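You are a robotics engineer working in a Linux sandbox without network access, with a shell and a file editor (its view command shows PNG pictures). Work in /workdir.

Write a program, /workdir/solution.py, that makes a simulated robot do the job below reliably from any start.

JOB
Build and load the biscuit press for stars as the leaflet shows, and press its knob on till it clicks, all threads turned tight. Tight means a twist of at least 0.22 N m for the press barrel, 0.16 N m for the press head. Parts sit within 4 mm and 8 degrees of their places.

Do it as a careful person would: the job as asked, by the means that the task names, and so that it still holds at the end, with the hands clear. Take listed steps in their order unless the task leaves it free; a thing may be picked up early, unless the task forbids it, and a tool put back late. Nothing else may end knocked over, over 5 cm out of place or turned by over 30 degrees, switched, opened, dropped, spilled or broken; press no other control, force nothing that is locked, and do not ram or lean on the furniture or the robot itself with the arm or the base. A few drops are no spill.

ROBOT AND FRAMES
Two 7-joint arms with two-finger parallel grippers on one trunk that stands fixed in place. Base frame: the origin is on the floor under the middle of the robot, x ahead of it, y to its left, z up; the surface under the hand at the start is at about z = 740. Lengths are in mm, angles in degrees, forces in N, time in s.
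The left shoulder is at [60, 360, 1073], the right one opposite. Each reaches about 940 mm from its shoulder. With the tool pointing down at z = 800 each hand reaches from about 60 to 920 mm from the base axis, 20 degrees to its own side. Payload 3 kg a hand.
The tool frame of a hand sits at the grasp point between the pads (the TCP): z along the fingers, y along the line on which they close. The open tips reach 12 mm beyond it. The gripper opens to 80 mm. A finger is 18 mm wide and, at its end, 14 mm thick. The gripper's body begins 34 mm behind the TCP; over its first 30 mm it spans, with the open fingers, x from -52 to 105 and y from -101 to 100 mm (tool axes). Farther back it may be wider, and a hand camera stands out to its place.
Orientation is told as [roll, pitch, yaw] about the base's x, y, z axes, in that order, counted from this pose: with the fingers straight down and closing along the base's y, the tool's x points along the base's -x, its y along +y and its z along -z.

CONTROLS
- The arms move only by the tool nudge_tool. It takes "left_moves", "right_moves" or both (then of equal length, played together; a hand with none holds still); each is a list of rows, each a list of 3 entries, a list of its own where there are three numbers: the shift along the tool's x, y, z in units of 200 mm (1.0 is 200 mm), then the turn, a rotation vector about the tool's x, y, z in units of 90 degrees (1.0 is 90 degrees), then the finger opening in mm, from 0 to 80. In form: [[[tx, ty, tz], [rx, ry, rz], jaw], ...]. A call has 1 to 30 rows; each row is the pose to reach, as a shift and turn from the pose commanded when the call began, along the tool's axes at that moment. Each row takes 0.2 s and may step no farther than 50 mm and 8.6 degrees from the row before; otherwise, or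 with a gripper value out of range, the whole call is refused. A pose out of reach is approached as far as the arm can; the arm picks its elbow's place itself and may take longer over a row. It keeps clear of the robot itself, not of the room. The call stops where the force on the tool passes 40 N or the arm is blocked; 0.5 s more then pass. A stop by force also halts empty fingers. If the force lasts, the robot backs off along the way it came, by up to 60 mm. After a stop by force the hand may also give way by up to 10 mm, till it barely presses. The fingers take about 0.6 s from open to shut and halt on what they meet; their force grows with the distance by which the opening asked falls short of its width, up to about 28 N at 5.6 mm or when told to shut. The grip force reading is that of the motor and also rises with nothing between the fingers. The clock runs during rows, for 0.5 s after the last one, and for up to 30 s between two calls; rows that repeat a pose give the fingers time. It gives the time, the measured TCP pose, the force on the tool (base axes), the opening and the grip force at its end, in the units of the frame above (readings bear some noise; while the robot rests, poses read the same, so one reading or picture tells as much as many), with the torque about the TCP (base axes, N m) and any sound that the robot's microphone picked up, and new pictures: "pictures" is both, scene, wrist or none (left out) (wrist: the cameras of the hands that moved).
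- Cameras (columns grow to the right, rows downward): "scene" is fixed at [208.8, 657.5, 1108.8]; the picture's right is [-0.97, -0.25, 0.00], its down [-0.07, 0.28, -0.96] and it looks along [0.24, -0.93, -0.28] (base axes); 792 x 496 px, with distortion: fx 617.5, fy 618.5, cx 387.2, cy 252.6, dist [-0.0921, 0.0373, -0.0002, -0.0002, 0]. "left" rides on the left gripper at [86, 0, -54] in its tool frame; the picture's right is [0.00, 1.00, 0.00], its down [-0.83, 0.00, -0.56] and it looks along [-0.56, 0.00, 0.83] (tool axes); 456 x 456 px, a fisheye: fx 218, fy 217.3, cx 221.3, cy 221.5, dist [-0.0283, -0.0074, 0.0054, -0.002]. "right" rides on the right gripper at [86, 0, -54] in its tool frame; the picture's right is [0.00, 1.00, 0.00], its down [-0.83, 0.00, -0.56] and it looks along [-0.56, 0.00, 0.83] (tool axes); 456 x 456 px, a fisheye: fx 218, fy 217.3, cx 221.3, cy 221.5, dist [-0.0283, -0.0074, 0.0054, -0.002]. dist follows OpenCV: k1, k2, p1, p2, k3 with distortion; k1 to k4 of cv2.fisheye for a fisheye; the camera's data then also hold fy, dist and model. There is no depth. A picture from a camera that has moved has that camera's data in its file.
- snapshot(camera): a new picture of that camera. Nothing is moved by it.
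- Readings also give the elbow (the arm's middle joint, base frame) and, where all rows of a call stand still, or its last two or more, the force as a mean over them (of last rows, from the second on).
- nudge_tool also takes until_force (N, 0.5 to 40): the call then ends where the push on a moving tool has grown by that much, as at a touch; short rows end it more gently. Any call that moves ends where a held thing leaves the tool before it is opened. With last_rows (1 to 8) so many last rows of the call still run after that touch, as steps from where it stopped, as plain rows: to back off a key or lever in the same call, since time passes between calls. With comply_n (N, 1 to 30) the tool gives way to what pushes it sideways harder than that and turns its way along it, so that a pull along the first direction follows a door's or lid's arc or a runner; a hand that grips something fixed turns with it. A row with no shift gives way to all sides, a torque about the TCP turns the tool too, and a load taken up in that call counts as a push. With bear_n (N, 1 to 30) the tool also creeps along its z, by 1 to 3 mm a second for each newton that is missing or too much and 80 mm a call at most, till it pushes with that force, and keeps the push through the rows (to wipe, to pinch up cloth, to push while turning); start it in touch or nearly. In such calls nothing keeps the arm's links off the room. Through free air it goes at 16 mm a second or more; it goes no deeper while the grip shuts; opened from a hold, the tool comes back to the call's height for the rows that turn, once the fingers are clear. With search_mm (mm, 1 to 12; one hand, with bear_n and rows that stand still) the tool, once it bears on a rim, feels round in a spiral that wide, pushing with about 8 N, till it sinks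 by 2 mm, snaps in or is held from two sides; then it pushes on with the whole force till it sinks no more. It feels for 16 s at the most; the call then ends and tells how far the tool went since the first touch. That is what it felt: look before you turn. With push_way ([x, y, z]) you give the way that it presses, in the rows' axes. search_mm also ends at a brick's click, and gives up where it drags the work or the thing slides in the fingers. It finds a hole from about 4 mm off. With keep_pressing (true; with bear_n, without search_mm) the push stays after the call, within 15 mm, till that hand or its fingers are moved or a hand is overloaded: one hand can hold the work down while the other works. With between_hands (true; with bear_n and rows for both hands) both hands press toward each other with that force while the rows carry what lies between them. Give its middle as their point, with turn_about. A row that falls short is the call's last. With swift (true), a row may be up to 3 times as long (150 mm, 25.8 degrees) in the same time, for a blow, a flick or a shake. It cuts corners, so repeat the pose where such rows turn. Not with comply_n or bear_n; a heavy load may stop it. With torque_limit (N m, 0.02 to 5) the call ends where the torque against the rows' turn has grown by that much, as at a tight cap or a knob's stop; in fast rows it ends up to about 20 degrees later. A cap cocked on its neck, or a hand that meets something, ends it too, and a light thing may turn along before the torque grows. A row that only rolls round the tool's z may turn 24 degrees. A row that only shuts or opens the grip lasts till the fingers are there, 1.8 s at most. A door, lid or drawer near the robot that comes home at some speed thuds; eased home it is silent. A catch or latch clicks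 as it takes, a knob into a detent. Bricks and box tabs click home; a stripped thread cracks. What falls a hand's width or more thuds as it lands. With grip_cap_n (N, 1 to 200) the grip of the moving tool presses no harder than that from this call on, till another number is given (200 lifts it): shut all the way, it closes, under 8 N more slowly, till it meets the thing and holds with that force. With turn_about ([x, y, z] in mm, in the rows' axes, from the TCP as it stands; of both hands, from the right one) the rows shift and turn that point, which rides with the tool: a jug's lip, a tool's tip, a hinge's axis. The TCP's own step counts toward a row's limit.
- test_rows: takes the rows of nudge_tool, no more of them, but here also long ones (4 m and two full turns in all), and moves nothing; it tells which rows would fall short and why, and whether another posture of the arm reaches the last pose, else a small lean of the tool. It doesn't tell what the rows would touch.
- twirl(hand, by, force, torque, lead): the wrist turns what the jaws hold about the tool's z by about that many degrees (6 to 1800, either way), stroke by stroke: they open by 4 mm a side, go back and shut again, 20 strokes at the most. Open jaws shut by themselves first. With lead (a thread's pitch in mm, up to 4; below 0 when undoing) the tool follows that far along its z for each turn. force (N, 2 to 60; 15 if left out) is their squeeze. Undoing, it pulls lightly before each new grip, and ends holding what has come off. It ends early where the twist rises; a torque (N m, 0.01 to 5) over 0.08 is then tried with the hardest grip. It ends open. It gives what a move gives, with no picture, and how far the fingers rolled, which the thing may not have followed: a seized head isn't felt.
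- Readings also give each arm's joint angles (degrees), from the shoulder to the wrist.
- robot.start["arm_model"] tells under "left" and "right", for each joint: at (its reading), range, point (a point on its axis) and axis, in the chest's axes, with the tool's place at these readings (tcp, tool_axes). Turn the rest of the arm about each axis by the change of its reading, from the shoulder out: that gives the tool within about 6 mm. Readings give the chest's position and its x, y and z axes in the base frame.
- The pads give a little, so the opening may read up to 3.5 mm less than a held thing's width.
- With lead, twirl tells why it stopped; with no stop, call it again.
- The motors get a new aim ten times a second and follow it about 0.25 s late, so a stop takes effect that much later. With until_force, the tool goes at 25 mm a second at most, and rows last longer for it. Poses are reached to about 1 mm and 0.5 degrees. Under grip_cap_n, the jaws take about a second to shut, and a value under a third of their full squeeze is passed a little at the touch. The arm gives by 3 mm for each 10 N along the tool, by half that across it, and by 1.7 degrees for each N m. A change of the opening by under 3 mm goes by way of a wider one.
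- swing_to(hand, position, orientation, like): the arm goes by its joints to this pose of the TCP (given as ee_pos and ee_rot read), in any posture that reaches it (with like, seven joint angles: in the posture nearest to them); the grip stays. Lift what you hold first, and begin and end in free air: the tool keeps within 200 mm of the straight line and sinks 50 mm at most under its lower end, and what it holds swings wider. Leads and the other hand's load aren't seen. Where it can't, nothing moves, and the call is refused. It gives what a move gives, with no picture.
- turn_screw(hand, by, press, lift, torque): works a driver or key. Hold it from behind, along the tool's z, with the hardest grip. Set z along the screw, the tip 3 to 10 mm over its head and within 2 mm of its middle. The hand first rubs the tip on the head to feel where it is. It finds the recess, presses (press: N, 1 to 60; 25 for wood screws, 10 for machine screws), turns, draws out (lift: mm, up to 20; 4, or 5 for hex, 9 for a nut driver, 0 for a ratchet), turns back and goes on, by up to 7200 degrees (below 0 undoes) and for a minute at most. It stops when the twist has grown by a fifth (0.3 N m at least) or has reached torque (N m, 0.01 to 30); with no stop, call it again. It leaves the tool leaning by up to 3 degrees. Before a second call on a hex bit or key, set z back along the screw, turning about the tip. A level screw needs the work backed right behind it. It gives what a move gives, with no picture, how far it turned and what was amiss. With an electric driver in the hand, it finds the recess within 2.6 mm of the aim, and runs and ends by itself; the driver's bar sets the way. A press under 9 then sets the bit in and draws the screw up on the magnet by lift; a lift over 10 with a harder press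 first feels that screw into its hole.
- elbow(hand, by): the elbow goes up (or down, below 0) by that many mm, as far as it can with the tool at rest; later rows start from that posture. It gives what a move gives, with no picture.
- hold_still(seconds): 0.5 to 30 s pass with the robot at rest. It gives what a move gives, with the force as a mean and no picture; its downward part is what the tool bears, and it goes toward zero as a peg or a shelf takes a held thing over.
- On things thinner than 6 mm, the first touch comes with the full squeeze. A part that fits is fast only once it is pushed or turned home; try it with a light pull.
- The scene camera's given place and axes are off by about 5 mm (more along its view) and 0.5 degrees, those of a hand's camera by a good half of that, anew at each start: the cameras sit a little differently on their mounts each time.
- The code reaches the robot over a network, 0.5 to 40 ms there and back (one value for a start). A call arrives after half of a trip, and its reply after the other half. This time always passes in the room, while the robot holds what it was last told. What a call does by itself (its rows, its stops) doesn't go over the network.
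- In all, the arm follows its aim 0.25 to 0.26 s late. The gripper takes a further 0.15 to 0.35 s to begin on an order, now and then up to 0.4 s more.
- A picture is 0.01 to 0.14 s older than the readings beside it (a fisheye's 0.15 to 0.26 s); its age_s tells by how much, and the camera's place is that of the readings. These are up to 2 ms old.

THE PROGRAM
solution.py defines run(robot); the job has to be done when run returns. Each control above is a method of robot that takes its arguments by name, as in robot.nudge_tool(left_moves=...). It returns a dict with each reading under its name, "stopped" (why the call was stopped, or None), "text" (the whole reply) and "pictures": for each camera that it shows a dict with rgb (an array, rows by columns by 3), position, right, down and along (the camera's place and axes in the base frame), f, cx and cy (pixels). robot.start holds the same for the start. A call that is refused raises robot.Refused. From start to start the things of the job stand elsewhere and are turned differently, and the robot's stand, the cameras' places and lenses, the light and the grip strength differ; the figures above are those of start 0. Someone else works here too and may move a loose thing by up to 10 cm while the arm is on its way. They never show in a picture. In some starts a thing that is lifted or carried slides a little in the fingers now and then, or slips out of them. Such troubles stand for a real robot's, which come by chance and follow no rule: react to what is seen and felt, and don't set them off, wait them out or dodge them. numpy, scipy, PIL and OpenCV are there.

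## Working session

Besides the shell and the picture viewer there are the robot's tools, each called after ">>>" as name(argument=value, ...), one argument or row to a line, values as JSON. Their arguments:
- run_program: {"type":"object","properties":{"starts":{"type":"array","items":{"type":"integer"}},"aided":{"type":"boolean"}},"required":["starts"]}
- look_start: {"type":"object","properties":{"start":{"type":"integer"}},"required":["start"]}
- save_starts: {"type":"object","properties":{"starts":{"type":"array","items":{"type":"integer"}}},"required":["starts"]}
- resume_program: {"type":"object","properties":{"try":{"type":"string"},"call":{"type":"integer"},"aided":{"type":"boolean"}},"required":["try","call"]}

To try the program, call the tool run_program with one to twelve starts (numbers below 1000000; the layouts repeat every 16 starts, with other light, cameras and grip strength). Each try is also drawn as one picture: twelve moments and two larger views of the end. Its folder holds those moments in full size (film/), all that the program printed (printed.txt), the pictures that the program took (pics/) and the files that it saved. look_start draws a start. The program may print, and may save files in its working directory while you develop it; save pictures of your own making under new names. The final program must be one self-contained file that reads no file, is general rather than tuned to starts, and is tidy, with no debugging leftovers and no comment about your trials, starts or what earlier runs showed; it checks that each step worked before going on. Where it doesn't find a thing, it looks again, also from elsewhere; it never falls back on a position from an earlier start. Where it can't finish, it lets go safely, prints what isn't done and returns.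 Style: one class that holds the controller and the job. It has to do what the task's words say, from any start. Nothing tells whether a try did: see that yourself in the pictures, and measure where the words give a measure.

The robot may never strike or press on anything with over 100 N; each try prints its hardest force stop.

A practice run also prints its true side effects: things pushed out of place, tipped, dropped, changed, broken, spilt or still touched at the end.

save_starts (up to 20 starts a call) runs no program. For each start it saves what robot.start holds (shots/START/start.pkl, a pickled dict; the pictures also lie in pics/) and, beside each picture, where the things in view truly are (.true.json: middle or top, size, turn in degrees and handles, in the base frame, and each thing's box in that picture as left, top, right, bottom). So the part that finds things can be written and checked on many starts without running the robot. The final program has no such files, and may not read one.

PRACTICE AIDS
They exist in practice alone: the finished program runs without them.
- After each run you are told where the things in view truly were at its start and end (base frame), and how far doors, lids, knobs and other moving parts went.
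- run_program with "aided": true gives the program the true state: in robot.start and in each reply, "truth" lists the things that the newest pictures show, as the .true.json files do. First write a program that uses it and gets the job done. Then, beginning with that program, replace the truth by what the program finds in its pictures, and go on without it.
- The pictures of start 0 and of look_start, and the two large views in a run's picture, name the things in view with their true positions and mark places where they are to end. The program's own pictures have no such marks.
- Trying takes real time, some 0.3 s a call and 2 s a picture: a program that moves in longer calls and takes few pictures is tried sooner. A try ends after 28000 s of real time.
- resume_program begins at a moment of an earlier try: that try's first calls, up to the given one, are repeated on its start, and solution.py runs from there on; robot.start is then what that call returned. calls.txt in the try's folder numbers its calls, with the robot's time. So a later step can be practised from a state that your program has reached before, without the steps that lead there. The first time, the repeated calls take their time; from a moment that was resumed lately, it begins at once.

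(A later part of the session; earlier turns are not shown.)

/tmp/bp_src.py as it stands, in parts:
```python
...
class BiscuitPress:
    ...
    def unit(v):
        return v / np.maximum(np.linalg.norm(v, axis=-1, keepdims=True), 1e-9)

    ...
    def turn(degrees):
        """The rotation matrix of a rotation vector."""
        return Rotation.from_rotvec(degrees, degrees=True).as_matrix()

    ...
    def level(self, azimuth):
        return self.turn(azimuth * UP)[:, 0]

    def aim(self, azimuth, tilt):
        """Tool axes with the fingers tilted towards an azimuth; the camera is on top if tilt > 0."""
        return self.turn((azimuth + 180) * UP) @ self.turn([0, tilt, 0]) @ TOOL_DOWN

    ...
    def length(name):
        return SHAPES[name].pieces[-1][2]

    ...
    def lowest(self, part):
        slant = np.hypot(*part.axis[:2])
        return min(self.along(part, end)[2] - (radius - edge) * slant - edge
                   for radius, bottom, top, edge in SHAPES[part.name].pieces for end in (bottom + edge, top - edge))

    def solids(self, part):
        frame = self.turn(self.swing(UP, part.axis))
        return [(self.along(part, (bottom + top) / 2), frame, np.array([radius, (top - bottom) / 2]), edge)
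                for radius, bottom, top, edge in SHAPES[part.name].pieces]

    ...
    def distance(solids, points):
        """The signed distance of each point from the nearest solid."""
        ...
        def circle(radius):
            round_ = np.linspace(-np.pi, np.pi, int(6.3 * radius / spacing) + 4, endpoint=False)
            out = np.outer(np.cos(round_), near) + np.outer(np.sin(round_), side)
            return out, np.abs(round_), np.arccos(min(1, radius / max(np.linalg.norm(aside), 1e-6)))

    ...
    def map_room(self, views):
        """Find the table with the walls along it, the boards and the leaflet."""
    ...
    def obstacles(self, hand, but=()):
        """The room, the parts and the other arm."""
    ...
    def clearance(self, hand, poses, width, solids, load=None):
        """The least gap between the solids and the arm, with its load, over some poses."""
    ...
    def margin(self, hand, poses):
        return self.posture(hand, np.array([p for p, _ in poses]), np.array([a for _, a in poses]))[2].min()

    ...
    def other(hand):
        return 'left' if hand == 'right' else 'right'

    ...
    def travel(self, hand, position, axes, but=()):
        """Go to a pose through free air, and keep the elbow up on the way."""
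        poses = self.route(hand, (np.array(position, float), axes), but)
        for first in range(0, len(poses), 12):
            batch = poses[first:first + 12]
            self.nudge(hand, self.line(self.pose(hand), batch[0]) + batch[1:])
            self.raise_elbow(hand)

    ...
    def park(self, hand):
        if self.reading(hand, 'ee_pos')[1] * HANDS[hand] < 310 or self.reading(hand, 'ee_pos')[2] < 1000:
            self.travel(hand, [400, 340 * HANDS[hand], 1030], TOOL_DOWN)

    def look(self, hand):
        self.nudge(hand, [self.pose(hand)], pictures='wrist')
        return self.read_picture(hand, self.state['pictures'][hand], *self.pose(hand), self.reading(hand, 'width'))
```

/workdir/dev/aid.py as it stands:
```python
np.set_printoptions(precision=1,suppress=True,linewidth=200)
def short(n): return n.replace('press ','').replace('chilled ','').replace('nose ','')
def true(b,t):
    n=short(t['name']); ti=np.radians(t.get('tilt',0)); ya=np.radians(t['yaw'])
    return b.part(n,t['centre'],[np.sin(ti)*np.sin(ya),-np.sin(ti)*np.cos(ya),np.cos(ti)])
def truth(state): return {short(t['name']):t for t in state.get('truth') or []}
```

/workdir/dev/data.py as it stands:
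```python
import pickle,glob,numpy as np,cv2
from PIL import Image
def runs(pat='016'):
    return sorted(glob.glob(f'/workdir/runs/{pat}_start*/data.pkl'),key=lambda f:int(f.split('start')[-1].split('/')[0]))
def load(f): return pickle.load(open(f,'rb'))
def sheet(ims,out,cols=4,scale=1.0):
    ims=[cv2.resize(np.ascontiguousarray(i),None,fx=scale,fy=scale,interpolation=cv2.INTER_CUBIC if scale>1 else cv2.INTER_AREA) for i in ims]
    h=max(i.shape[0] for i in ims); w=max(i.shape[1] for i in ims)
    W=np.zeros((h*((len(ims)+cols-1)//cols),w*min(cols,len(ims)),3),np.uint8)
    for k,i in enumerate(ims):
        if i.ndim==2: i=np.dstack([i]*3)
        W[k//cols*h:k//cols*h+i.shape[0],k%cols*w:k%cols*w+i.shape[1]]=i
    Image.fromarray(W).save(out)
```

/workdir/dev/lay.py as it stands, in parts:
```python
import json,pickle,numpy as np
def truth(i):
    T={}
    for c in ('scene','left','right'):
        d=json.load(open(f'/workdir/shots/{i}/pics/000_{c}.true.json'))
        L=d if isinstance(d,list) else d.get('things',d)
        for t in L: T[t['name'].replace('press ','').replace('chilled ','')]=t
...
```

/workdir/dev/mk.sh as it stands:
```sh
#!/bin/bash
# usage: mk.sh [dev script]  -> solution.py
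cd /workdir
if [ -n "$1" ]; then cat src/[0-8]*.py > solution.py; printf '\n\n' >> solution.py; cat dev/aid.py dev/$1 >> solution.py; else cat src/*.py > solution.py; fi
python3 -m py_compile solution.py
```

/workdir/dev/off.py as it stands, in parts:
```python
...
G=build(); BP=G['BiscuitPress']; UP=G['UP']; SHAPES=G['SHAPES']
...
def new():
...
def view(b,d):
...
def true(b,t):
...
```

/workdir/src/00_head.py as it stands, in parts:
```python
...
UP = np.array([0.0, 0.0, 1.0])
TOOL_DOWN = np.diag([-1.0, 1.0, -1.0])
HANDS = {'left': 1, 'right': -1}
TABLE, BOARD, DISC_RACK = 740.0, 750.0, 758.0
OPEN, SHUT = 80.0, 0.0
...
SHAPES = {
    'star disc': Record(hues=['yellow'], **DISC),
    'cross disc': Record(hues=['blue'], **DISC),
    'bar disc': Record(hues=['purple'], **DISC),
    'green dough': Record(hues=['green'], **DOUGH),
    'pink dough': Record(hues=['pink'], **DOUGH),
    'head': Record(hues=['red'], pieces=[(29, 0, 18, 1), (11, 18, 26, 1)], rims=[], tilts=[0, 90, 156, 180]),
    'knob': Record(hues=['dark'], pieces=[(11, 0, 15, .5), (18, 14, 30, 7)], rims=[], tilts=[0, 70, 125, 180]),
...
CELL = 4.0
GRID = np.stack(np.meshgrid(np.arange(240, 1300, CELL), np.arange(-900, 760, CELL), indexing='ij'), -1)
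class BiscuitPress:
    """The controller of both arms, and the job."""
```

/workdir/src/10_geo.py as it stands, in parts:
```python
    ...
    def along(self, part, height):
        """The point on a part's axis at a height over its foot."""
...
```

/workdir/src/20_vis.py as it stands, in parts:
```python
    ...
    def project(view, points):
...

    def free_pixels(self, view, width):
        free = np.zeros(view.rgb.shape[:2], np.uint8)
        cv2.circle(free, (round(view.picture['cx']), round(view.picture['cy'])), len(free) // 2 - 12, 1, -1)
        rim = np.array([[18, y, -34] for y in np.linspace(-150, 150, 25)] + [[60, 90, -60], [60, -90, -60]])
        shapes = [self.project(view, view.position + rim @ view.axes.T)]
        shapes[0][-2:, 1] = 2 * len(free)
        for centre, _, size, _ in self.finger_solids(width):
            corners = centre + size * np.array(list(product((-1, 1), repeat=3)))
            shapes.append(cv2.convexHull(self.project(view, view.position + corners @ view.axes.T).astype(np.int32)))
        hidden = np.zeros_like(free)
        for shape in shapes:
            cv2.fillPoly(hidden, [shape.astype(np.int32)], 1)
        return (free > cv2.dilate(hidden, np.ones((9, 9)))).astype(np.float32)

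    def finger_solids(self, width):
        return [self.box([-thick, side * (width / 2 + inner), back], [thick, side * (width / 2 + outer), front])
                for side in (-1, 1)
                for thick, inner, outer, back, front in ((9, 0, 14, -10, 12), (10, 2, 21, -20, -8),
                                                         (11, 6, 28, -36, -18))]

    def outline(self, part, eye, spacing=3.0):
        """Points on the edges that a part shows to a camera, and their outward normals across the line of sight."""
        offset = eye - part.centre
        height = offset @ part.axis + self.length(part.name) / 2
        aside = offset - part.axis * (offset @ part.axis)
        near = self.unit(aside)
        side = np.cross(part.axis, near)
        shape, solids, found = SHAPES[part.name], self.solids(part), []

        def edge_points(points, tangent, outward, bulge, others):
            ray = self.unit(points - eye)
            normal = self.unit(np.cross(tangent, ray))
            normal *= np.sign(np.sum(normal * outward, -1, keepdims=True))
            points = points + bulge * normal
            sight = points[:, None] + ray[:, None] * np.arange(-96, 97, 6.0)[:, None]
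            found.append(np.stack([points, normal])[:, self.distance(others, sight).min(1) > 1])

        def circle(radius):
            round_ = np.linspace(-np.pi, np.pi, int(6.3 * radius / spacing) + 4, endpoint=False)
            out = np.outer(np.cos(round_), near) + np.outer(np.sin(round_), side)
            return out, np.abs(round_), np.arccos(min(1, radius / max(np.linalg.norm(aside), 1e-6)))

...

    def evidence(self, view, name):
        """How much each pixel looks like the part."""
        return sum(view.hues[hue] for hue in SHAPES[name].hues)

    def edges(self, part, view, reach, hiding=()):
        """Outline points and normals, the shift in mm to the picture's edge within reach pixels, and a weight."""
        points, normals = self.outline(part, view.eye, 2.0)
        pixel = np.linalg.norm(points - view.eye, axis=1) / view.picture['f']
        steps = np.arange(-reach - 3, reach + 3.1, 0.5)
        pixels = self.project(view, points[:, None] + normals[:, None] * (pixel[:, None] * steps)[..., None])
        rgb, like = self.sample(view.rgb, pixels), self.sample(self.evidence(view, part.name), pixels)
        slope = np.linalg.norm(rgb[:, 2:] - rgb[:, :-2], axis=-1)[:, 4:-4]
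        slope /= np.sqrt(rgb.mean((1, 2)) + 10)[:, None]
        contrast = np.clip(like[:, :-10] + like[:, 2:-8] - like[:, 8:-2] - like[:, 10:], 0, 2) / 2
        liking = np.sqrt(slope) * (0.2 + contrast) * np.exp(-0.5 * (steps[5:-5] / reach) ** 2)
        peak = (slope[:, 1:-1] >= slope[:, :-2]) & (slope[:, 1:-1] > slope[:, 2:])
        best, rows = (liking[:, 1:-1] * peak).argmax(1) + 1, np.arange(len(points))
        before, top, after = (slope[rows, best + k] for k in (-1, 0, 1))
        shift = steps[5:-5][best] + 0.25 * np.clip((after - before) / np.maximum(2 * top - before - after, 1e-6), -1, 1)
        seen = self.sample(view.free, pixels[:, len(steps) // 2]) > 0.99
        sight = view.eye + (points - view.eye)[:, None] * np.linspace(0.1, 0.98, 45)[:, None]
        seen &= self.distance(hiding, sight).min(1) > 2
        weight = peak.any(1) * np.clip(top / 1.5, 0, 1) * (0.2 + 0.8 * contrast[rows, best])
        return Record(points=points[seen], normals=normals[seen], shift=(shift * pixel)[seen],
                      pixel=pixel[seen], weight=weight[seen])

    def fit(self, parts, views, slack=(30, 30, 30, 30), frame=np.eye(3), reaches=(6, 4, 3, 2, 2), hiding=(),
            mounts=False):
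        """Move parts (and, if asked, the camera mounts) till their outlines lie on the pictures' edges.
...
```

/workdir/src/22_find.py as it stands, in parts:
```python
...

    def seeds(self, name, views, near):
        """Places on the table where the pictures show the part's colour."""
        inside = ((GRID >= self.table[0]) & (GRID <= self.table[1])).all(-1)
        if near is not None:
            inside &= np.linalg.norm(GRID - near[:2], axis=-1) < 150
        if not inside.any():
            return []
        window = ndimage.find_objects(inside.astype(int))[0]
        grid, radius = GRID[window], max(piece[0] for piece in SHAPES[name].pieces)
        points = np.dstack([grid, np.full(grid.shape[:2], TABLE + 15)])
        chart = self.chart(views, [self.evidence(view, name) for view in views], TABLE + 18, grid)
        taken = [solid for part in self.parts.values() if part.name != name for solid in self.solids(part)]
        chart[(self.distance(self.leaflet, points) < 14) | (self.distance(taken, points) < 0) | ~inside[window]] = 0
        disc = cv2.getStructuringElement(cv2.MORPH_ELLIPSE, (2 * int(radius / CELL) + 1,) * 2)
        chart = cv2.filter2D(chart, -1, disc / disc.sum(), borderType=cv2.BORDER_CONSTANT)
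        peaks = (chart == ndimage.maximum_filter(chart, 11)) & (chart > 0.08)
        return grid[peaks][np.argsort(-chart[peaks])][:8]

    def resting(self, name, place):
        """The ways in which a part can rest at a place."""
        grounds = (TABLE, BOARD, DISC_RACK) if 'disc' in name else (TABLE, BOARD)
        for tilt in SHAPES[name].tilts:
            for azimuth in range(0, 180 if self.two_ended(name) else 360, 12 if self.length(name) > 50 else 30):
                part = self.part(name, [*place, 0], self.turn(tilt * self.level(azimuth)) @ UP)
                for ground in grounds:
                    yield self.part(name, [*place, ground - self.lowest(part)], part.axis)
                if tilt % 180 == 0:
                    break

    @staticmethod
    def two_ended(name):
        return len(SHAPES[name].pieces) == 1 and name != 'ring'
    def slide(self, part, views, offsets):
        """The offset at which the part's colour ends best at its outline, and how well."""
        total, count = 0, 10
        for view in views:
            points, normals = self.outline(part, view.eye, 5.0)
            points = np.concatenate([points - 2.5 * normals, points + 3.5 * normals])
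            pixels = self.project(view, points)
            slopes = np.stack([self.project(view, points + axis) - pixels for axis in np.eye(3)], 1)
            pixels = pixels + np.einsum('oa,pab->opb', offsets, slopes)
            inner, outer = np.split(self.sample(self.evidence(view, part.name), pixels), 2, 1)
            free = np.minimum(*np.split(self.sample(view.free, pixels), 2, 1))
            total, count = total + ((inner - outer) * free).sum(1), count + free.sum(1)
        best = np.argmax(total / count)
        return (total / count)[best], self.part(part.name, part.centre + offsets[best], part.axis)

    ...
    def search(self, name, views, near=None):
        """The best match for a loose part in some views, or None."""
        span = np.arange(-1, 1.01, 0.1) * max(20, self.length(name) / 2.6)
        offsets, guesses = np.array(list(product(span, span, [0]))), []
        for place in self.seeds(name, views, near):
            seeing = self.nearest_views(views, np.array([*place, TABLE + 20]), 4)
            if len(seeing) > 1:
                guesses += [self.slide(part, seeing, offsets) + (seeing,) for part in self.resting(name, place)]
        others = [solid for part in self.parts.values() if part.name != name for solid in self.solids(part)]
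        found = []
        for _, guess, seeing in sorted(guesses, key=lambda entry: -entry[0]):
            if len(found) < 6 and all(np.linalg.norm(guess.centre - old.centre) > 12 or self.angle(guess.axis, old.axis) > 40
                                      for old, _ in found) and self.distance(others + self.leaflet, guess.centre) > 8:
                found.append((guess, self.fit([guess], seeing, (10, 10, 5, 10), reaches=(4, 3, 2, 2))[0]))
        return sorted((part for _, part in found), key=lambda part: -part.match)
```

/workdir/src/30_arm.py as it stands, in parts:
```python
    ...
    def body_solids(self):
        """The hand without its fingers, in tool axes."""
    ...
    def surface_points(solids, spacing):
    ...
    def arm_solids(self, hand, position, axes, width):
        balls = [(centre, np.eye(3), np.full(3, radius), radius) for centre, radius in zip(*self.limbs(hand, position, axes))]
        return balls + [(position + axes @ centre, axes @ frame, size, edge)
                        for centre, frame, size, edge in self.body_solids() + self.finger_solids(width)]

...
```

```bash
cd /workdir/src; python3 - <<'E'
s=open('22_find.py').read()
a=s.index('    def seeds('); b=s.index('    @staticmethod\n    def two_ended')
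s=s[:a]+'''    def seeds(self, name, views, near):
        """Places on the table where the pictures show a spot of the part's colour."""
        wanted = ((GRID > self.table[0] + [10, 40]) & (GRID < self.table[1] - 40)).all(-1)
        if near is not None:
            wanted &= np.linalg.norm(GRID - near[:2], axis=-1) < 160
        if not wanted.any():
            return []
        window = ndimage.find_objects(ndimage.binary_dilation(wanted, iterations=12).astype(int))[0]
        grid, radius = GRID[window], max(piece[0] for piece in SHAPES[name].pieces)
        points = np.dstack([grid, np.full(grid.shape[:2], TABLE + 15)])
        chart = self.chart(views, [self.evidence(view, name) for view in views], TABLE + 18, grid)
        taken = [solid for part in self.parts.values() if part.name != name for solid in self.solids(part)]
        unwanted = ~wanted[window] | (self.distance(self.leaflet, points) < 20) | (self.distance(taken, points) < 5)
        chart[unwanted] = 0
        disc = cv2.getStructuringElement(cv2.MORPH_ELLIPSE, (2 * int(radius / CELL) + 1,) * 2)
        chart = cv2.filter2D(chart, -1, disc / disc.sum()) - 0.7 * cv2.blur(chart, (25, 25))
        peaks = (chart == ndimage.maximum_filter(chart, 13)) & (chart > 0.04) & ~unwanted
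        return grid[peaks][np.argsort(-chart[peaks])][:6]

    def resting(self, name, place):
        """The ways in which a part can rest on the table at a place."""
        for tilt in SHAPES[name].tilts:
            for azimuth in range(0, 180 if self.two_ended(name) else 360, 15 if self.length(name) > 50 else 45):
                part = self.part(name, [*place, 0], self.turn(tilt * self.level(azimuth)) @ UP)
                yield self.part(name, [*place, TABLE - self.lowest(part)], part.axis)
                if tilt % 180 == 0:
                    break

'''+s[b:]
s=s.replace("offsets, guesses = np.array(list(product(span, span, [0]))), []","grounds = np.array([TABLE, BOARD, DISC_RACK][:2 + ('disc' in name)])\n        offsets, guesses = np.array(list(product(span, span, grounds - TABLE))), []")
s=s.replace("pixels = pixels + np.einsum('oa,pab->opb', offsets, slopes)","pixels = pixels + (offsets @ slopes.swapaxes(0, 1).reshape(3, -1)).reshape(len(offsets), -1, 2)")
open('22_find.py','w').write(s)
s=open('20_vis.py').read()
a=s.index('        def edge_points'); b=s.index('        def circle')
s=s[:a]+'''        def edge_points(points, tangent, outward, bulge, others):
            ray = self.unit(points - eye)
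            normal = self.unit(np.cross(tangent, ray))
            normal *= np.sign(np.sum(normal * outward, -1, keepdims=True))
            points = points + bulge * normal
            sight = points[:, None] + ray[:, None] * np.arange(-96, 97, 6.0)[:, None]
            found.append(np.stack([points, normal])[:, self.distance(others, sight).min(1) > 1])

'''+s[b:]
open('20_vis.py','w').write(s)
E
cd ../dev; python3 -m cProfile -s cumtime t3.py 016 | grep -v "disc\|boards" | head -75
```

```text
start 1 table [ 332. -532. 1124.  652.] leaf 0.77 [834.92  65.44 869.74] 10.0 [829.0, 64.0, 873.0] -81.0 0.7
   green dough  [ 1.37 -3.91 -1.05] 6 m 0.38 next 0.00 0.7
   pink dough   [ 2.22 -4.15 -4.42] 1 m 0.61 next 0.09 1.0
   head         [-0.13  1.49 -5.77] 156 m 0.65 next 0.00 2.0
   knob         [-0.6  -0.65  2.82] 3 m 0.44 next 0.00 3.2
   barrel       [-259.49  163.15    7.03] 4 m 0.11 next 0.09 2.2
   piston       [ 725.26 -156.85  -35.  ] 103 m 0.17 next 0.15 6.4
   ring         [489.87 -85.15  15.51] 7 m 0.10 next 0.09 1.0
start 2 table [ 472. -732. 1272.  460.] leaf 0.77 [984.38 -95.51 869.74] -2.0 [978.0, -95.0, 873.0] -92.0 0.7
   green dough  [-0.02 -1.2  -6.1 ] 1 m 0.58 next 0.00 0.5
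   pink dough   [-2.02  0.48  2.72] 1 m 0.54 next 0.12 1.1
   head         [-1.71 -0.52 -6.09] 179 m 0.64 next 0.24 2.0
   knob         [-1.69 -0.58  2.01] 2 m 0.43 next 0.00 3.1
   barrel       [ 0.57 -0.04  2.36] 1 m 0.52 next 0.19 3.3
   piston       [-1.99 -0.15  7.11] 0 m 0.45 next 0.21 8.1
   ring         [468.5  129.11  10.39] 5 m 0.11 next 0.11 1.1
start 3 table [ 280. -580. 1068.  612.] leaf 0.79 [771.89 110.5  869.74] 6.0 [767.0, 113.0, 873.0] -83.0 0.7
   green dough  [-0.71  0.43 -1.87] 2 m 0.55 next 0.00 0.5
   pink dough   [-3.    0.12  0.83] 2 m 0.47 next 0.12 1.0
   head         [-0.98 -1.   -0.77] 1 m 0.64 next 0.00 1.2
   knob         [-1.39 -2.09 -0.95] 6 m 0.51 next 0.00 2.7
   barrel       [-0.81 -1.22 -1.68] 1 m 0.30 next 0.14 1.9
   piston       [-1.72 -2.76  4.25] 2 m 0.45 next 0.17 6.1
   ring         [441.16   4.48  -0.98] 3 m 0.08 next 0.08 0.8
start 4 table [ 376. -632. 1160.  560.] leaf 0.77 [860.44 -44.   869.74] 0.0 [860.0, -43.0, 873.0] -90.0 0.9
   green dough  [-3.23 -1.81 -1.84] 1 m 0.44 next 0.00 0.5
   pink dough   [-2.43 -1.68 -2.33] 4 m 0.51 next 0.09 1.1
   head         [ 0.81 -0.66 -0.82] 2 m 0.75 next 0.00 2.7
   knob         [ 1.84  0.63 -3.83] 80 m 0.31 next 0.00 3.5
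   barrel       [-0.18  1.51 -0.89] 1 m 0.31 next 0.18 3.2
   piston       [-0.47  0.39  3.93] 1 m 0.44 next 0.13 4.9
   ring         [419.31 -88.     9.64] 6 m 0.10 next 0.10 0.7
         21626866 function calls (21611321 primitive calls) in 78.736 seconds

   Ordered by: cumulative time

   ncalls  tottime  percall  cumtime  percall filename:lineno(function)
    408/1    0.013    0.000   78.737   78.737 {built-in method builtins.exec}
        1    0.012    0.012   78.737   78.737 t3.py:1(<module>)
       40    0.037    0.001   69.066    1.727 bp_src.py:407(search)
     1703    4.943    0.003   47.051    0.028 bp_src.py:388(slide)
     9450    2.561    0.000   34.911    0.004 bp_src.py:200(outline)
    72785    3.454    0.000   21.819    0.000 bp_src.py:209(edge_points)
      179    0.471    0.003   15.338    0.086 bp_src.py:266(fit)
     2752    1.455    0.001   13.964    0.005 bp_src.py:244(edges)
   153488    3.573    0.000   12.097    0.000 numeric.py:1556(cross)
    23676    0.273    0.000   11.634    0.000 bp_src.py:175(sample)
    75796    4.508    0.000   10.317    0.000 bp_src.py:123(distance)
   553787    9.259    0.000    9.259    0.000 {method 'reduce' of 'numpy.ufunc' objects}
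    23676    8.739    0.000    8.739    0.000 {remap}
   460496    2.019    0.000    7.571    0.000 numeric.py:1482(moveaxis)
       40    0.121    0.003    5.960    0.149 bp_src.py:356(seeds)
   336578    2.427    0.000    5.827    0.000 _linalg.py:2623(norm)
       32    0.002    0.000    5.134    0.160 off.py:12(view)
       32    1.723    0.054    5.118    0.160 bp_src.py:137(read_picture)
   921036    2.950    0.000    4.573    0.000 numeric.py:1420(normalize_axis_tuple)
    31376    2.902    0.000    4.502    0.000 bp_src.py:167(project)
       52    0.593    0.011    4.148    0.080 bp_src.py:312(chart)
     9810    0.101    0.000    3.686    0.000 bp_src.py:113(solids)
     9770    0.059    0.000    3.641    0.000 bp_src.py:240(evidence)
     9770    3.544    0.000    3.582    0.000 {built-in method builtins.sum}
    10526    0.152    0.000    3.185    0.000 bp_src.py:76(swing)
       58    0.005    0.000    3.121    0.054 __init__.py:1(<module>)
        4    0.338    0.085    3.079    0.770 bp_src.py:322(map_room)
   171053    1.050    0.000    3.072    0.000 bp_src.py:63(unit)
   354833    2.958    0.000    2.958    0.000 {method 'astype' of 'numpy.ndarray' objects}
    14496    0.029    0.000    2.480    0.000 {method 'sum' of 'numpy.ndarray' objects}
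    14496    0.023    0.000    2.452    0.000 _methods.py:49(_sum)
    92814    0.097    0.000    2.333    0.000 {method 'max' of 'numpy.ndarray' objects}
    92814    0.073    0.000    2.235    0.000 _methods.py:41(_amax)
   203044    1.923    0.000    2.161    0.000 shape_base.py:380(stack)
    18561    0.523    0.000    1.761    0.000 bp_src.py:217(circle)
    75609    0.081    0.000    1.387    0.000 {method 'min' of 'numpy.ndarray' objects}
    505/2    0.008    0.000    1.315    0.657 <frozen importlib._bootstrap>:1349(_find_and_load)
    504/2    0.003    0.000    1.312    0.656 <frozen importlib._bootstrap>:1304(_find_and_load_unlocked)
```

```bash
cd /workdir/dev; cat > t4.py <<'E'
from off import *
ims=[]
for f in runs(sys.argv[1]):
    D=load(f); b=new(); V=[view(b,d) for d in D if d['tag']=='survey']; b.map_room(V)
    c=b.chart(V,[b.evidence(v,'ring') for v in V],758); im=np.dstack([c*255]*3).astype(np.uint8)
    for s in b.seeds('ring',V,None): cv2.circle(im,tuple(((s-G['GRID'][0,0])/4).astype(int)[::-1]),2,(255,0,0),-1)
    ims.append(im)
sheet(ims,'../tmp/a.png',2,2)
E
python3 t4.py 016
```

```text
(no output)
```

View /workdir/tmp/a.png

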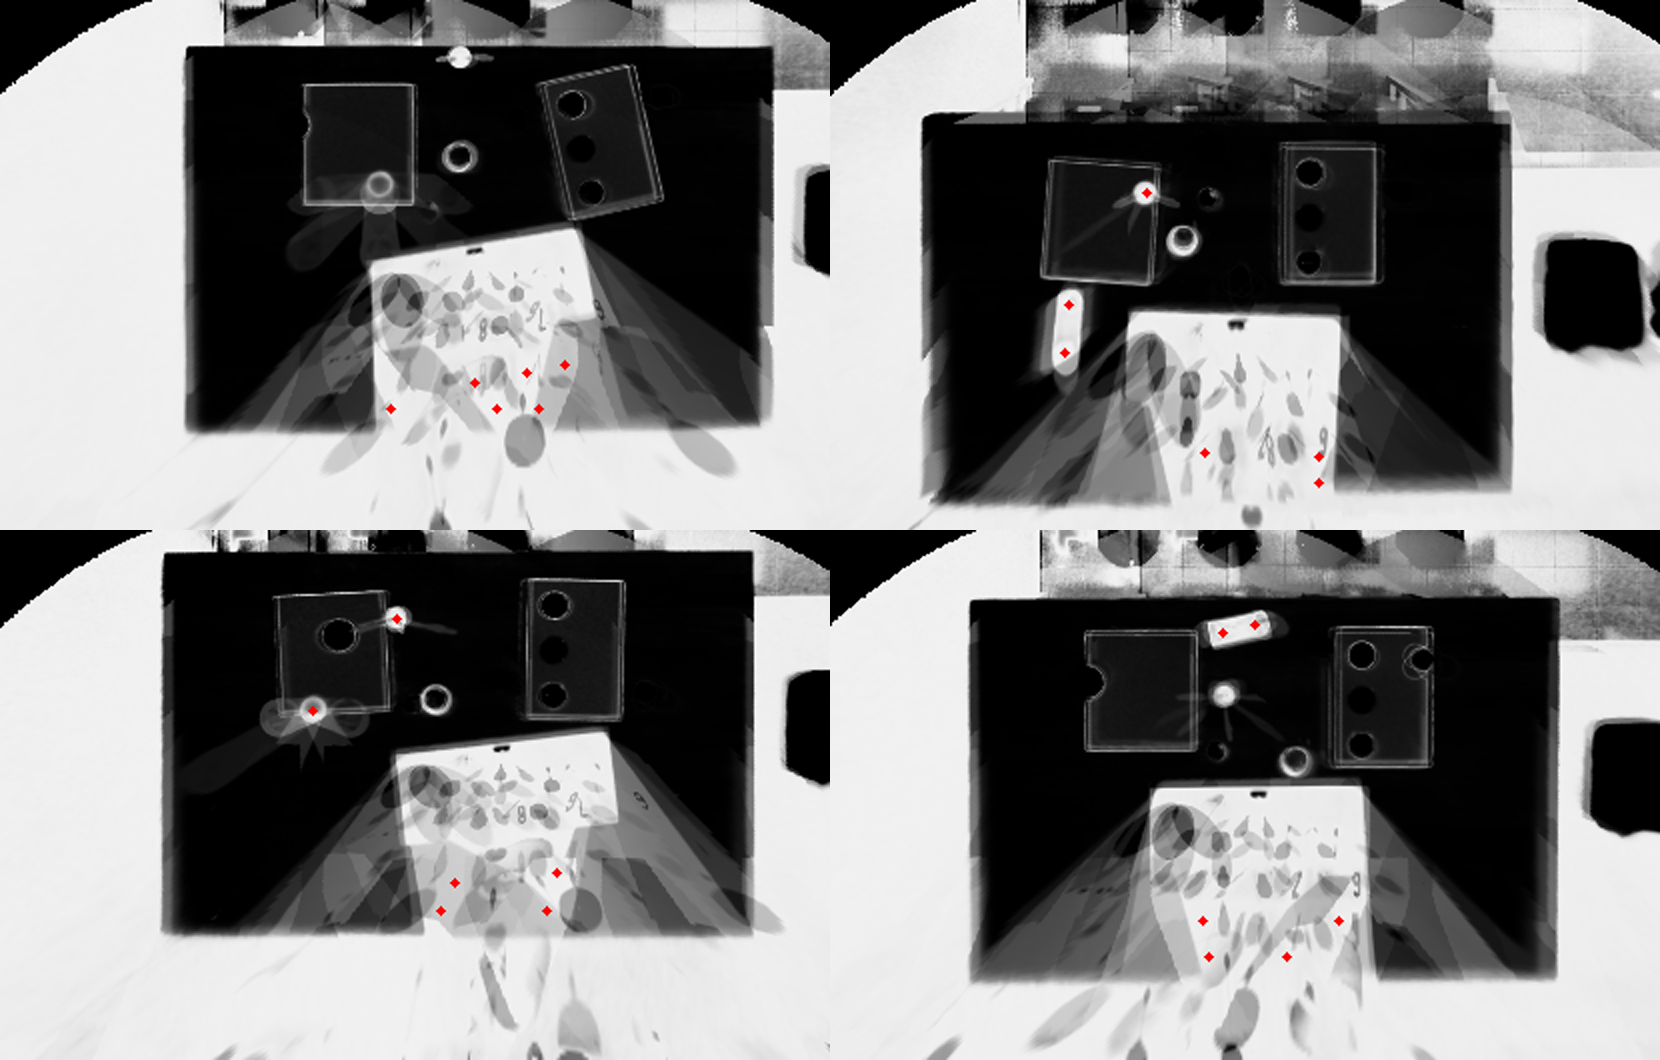

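```bash
cd /workdir/src; python3 - <<'E'
s=open('20_vis.py').read()
a=s.index('    def outline('); b=s.index('    def evidence(')
s=s[:a]+'''    def outline(self, part, eye, spacing):
        """Points on the edges that a part shows to a camera, their outward normals, and which are on its contour."""
        shape, foot = SHAPES[part.name], self.along(part, 0)
        near = self.unit(np.cross(np.cross(part.axis, eye - foot) + 1e-6, part.axis))
        frame = np.array([near, np.cross(part.axis, near), part.axis])
        eye = frame @ (eye - foot)
        marks = []  # azimuth, radius, height, the end it is on, rounding, piece
        for index, (radius, bottom, top, edge) in enumerate(shape.pieces):
            radius, bottom, top = radius - edge, bottom + edge, top - edge
            graze = np.arccos(radius / max(eye[0], radius))
            round_ = np.linspace(-np.pi, np.pi, int(6.3 * radius / spacing) + 4, endpoint=False)
            for height, end in ((bottom, -1), (top, 1)):
                shown = (np.abs(round_) > graze) == (end * (eye[2] - height) > 0)
                marks += [(azimuth, radius, height, end, edge, index) for azimuth in round_[shown]]
            count = int((top - bottom) * eye[0] / np.linalg.norm(eye) / spacing) if graze else 0
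            marks += [(way * graze, radius, height, 0, edge, index)
                      for way in (-1, 1) for height in np.linspace(bottom, top, count + 2)[1:-1]]
        for radius, height, end in shape.rims:
            if end * (eye[2] - height) >= 0:
                round_ = np.linspace(-np.pi, np.pi, int(6.3 * radius / spacing) + 4, endpoint=False)
                marks += [(azimuth, radius, height, 1e-3, 0, -1) for azimuth in round_]
        azimuth, radius, height, end, edge, piece = np.array(marks).T
        out = np.stack([np.cos(azimuth), np.sin(azimuth), 0 * azimuth], 1)
        points = radius[:, None] * out + height[:, None] * UP
        ray = self.unit(points - eye)
        normals = self.unit(np.cross(np.where(end[:, None] == 0, UP, np.cross(UP, out)), ray))
        normals *= np.sign(np.sum(normals * (out + end[:, None] * UP), 1, keepdims=True))
        points += edge[:, None] * normals
        shown = np.ones(len(points), bool)
        for index, (radius, bottom, top, edge) in enumerate(shape.pieces if len(shape.pieces) > 1 else ()):
            levels = np.linspace(bottom + edge / 2, top - edge / 2, int(top - bottom) // 3 + 2)
            slope = ray[:, :2] / np.copysign(np.maximum(np.abs(ray[:, 2:]), 0.1), ray[:, 2:])
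            passing = points[:, None, :2] + slope[:, None] * (levels - points[:, 2:])[..., None]
            shown &= (piece == index) | (piece < 0) | (np.linalg.norm(passing, axis=-1).min(1) > radius + 0.5)
        return foot + points[shown] @ frame, normals[shown] @ frame, piece[shown] >= 0

'''+s[b:]
s=s.replace("points, normals = self.outline(part, view.eye, 2.0)","points, normals, _ = self.outline(part, view.eye, 2.0)")
s=s.replace('''        return sum(view.hues[hue] for hue in SHAPES[name].hues)''','''        if name not in view.hues:
            view.hues[name] = sum(view.hues[hue] for hue in SHAPES[name].hues)
        return view.hues[name]''')
open('20_vis.py','w').write(s)
s=open('22_find.py').read()
s=s.replace("points, normals = self.outline(part, view.eye, 5.0)","points, normals, _ = self.outline(part, view.eye, 5.0)")
s=s.replace("chart = self.chart(views, [self.evidence(view, name) for view in views], TABLE + 18, grid)","chart = self.chart(views, [self.evidence(view, name) * self.mask(view, self.leaflet) for view in views], TABLE + 18, grid)")
open('22_find.py','w').write(s)
s=open('20_vis.py').read()
a=s.index('    def free_pixels('); b=s.index('    def finger_solids(')
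s=s[:a]+'''    def mask(self, view, solids):
        """1 where a picture is clear of some solids, else 0."""
        hidden = np.zeros(view.rgb.shape[:2], np.uint8)
        for solid in solids:
            pixels = self.project(view, self.surface_points([solid], 30))
            cv2.fillConvexPoly(hidden, cv2.convexHull(pixels.round().astype(np.int32)), 1)
        return 1 - cv2.dilate(hidden, np.ones((7, 7))).astype(np.float32)

    def free_pixels(self, view, width):
        free = self.mask(view, self.placed(self.finger_solids(width), view.position, view.axes))
        rows, columns = np.indices(free.shape)
        palm = self.project(view, view.position + np.linspace([19, -130, -33], [19, 130, -33], 27) @ view.axes.T)
        inside = np.hypot(columns - view.picture['cx'], rows - view.picture['cy']) < len(free) / 2 - 12
        return free * inside * (rows < np.interp(columns, *palm.T) - 4)

'''+s[b:]
open('20_vis.py','w').write(s)
s=open('10_geo.py').read()
s=s.replace('''    @staticmethod
    def distance(''','''    @staticmethod
    def placed(solids, position, axes):
        return [(position + axes @ centre, axes @ frame, size, edge) for centre, frame, size, edge in solids]

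    @staticmethod
    def distance(''')
open('10_geo.py','w').write(s)
s=open('30_arm.py').read()
s=s.replace('''        return balls + [(position + axes @ centre, axes @ frame, size, edge)
                        for centre, frame, size, edge in self.body_solids() + self.finger_solids(width)]''','''        return balls + self.placed(self.body_solids() + self.finger_solids(width), position, axes)''')
open('30_arm.py','w').write(s)
s=open('00_head.py').read()
s=s.replace("(11, 18, 26, 1)], rims=[]","(11, 18, 26, 1)], rims=[(6.7, 26, 1)]")
open('00_head.py','w').write(s)
E
cd ../dev; python3 t3.py 016 | grep -v "disc\|boards\|dough"
```

```text
start 1 table [ 332. -532. 1124.  652.] leaf 0.77 [834.92  65.44 869.74] 10.0 [829.0, 64.0, 873.0] -81.0 0.7
   head         [-0.16  1.48 -5.75] 156 m 0.64 next 0.00 0.7
   knob         [-0.57 -0.71  2.7 ] 3 m 0.44 next 0.00 0.9
   barrel       [ 1.05 -0.43  0.86] 0 m 0.30 next 0.14 1.9
   piston       [-0.54 -3.62  9.7 ] 3 m 0.37 next 0.20 2.9
   ring         [ 0.72 -2.05  0.3 ] 5 m 0.34 next 0.04 0.5
start 2 table [ 472.   -732.   1256.49  460.  ] leaf 0.77 [984.38 -95.51 869.74] -2.0 [978.0, -95.0, 873.0] -92.0 0.7
   head         [-1.72 -0.49 -6.08] 180 m 0.63 next 0.23 0.6
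   knob         [-1.68 -0.56  1.97] 2 m 0.43 next 0.00 0.6
   barrel       [ 0.56 -0.07  2.34] 1 m 0.52 next 0.37 1.4
   piston       [-2.01 -0.31  7.09] 0 m 0.45 next 0.21 2.8
   ring         [-0.56 -0.78  2.21] 5 m 0.38 next 0.22 0.5
start 3 table [ 280. -580. 1068.  612.] leaf 0.79 [771.89 110.5  869.74] 6.0 [767.0, 113.0, 873.0] -83.0 0.8
   head         [-1.39 -0.9  -8.77] 176 m 0.63 next 0.22 0.6
   knob         [-1.38 -2.2  -0.72] 8 m 0.47 next 0.00 0.9
   barrel       [-0.78 -1.23 -1.68] 1 m 0.30 next 0.14 1.4
   piston       [-1.7  -2.63  4.17] 2 m 0.46 next 0.17 2.4
   ring         [-0.83 -0.23 -0.3 ] 7 m 0.37 next 0.08 0.5
start 4 table [ 376. -632. 1160.  560.] leaf 0.77 [860.44 -44.   869.74] 0.0 [860.0, -43.0, 873.0] -90.0 0.8
   head         [ 0.62 -0.52 -8.88] 178 m 0.75 next 0.21 0.7
   knob         [-1.62 -1.21  3.57] 137 m 0.37 next 0.00 0.8
   barrel       [-0.25  1.42 -0.76] 1 m 0.30 next 0.18 1.5
   piston       [-0.45  0.38  3.99] 1 m 0.43 next 0.16 2.7
   ring         [-2.15 -0.49  1.89] 5 m 0.31 next 0.11 0.4
```

```bash
cd /workdir/src; python3 - <<'E'
s=open('20_vis.py').read()
s=s.replace("points, normals, _ = self.outline(part, view.eye, 2.0)","points, normals, contour = self.outline(part, view.eye, 2.0)")
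s=s.replace("weight = peak.any(1) * np.clip(top / 1.5, 0, 1) * (0.2 + 0.8 * contrast[rows, best])","weight = peak.any(1) * np.clip(top / 1.5, 0, 1) * np.where(contour, 0.2 + 0.8 * contrast[rows, best], 1)")
open('20_vis.py','w').write(s)
s=open('00_head.py').read()
s=s.replace("rims=[(6.7, 26, 1)]","rims=[(6.7, 26, 1), (25.5, 0, -1)]")
open('00_head.py','w').write(s)
s=open('22_find.py').read()
s=s.replace('''        return sorted((part for _, part in found), key=lambda part: -part.match)
''','''        for _, part in found:
            gap = self.distance(self.room, self.surface_points(self.solids(part), 5)).min()
            part.match *= 0.5 + 0.5 * np.exp(-(gap / 8) ** 2) if gap < 0 or 'disc' not in name else 1
        return sorted((part for _, part in found), key=lambda part: -part.match)
''')
open('22_find.py','w').write(s)
E
cat > 40_look.py <<'E'
    # ------------------------------------------------------------ looking

    def survey(self):
        """Views of the whole table from above."""
        views = []
        for hand, side in HANDS.items():
            self.park(self.other(hand))
            for x, y in ((430, 330), (660, 330), (660, 90), (430, 90)):
                self.travel(hand, [x, y * side, 1000], TOOL_DOWN)
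                views.append(self.look(hand))
        return views

    def bearing(self, hand, point):
        """The azimuth of a point as seen from a shoulder."""
        return np.degrees(np.arctan2(point[1] - 360 * HANDS[hand], point[0] - 60))

    def look_at(self, hand, point, offset, swivel=0, tilt=0):
        """A view with the point at about an offset in tool axes, from the nearest pose that is clear and in reach."""
        solids, home = self.obstacles(hand), 180 + self.bearing(hand, point)
        changes = product((0, 30, -30, 60, -60), (0, -20, 20, -35), (0, 30, 60, 100))
        for more, lean, back in sorted(changes, key=lambda change: np.abs(change) @ [1, 2.5, 1]):
            axes = self.aim(home - HANDS[hand] * (swivel + more), tilt + lean)
            pose = point - axes @ (offset + back * UP), axes
            if self.margin(hand, [pose]) > 12 and self.clearance(hand, [pose], OPEN, solids) > 20:
                self.travel(hand, *pose)
                return self.look(hand)
        raise LookupError(f'the {hand} hand has no place to look from')

    def calibrate(self, views):
        """Find how the cameras sit on their mounts, from views of the brightly coloured parts."""
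        marks = [part for name, part in self.parts.items() if not {'pale', 'dark'} & set(SHAPES[name].hues)]
        for hand, side in HANDS.items():
            self.park(self.other(hand))
            mark = min(marks, key=lambda part: np.linalg.norm(part.centre[:2] - [500, 150 * side]))
            views = views + [self.look_at(hand, mark.centre, *way) for way in
                             (((0, -40, 130), 0, 25), ((10, 30, 100), -80, 20), ((20, 0, 70), 0, 0),
                              ((40, -30, 110), 80, -20), ((10, 0, 100), 160, 20))]
        return self.fit(marks, views, (10, 10, 10, 5), reaches=(8, 6, 4, 3, 2, 2), mounts=True)

    def close_views(self, hand, part):
        top = np.array([*part.centre[:2], 2 * part.centre[2] - self.lowest(part)])
        return [self.look_at(hand, top, (25, side, 55)) for side in (-45, 45)]

E
cat > ../dev/c2.py <<'E'
import pickle
def run(robot):
    b=BiscuitPress(robot); D=[]; tag=['survey']; look=b.look
    def spy(h):
        v=look(h); s=b.state
        D.append(dict(tag=tag[0],hand=h,pic=s['pictures'][h],pos=s[h+'_ee_pos'],rot=s[h+'_ee_rot'],width=s[h+'_width'],truth=s.get('truth'),elbow=s[h+'_elbow'])); return v
    b.look=spy
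    try:
        V=b.survey(); b.map_room(V); T={}
        for d in D: T.update(truth(d))
        for n in SHAPES:
            if n not in T: print('no truth',n); continue
            b.parts[n]=true(b,T[n])
        tag[0]='cal'; b.calibrate(V)
        for h in ('right','left'):
            b.park(b.other(h))
            for n,p in b.parts.items():
                if (p.centre[1]>40)==(h=='left') and n not in('cross disc','bar disc'):
                    tag[0]=n; b.close_views(h,p)
        print('elbow min y',min(d['elbow'][1] for d in D))
    finally: pickle.dump(D,open('data.pkl','wb'))
E
../dev/mk.sh c2.py
```

```text
(no output)
```

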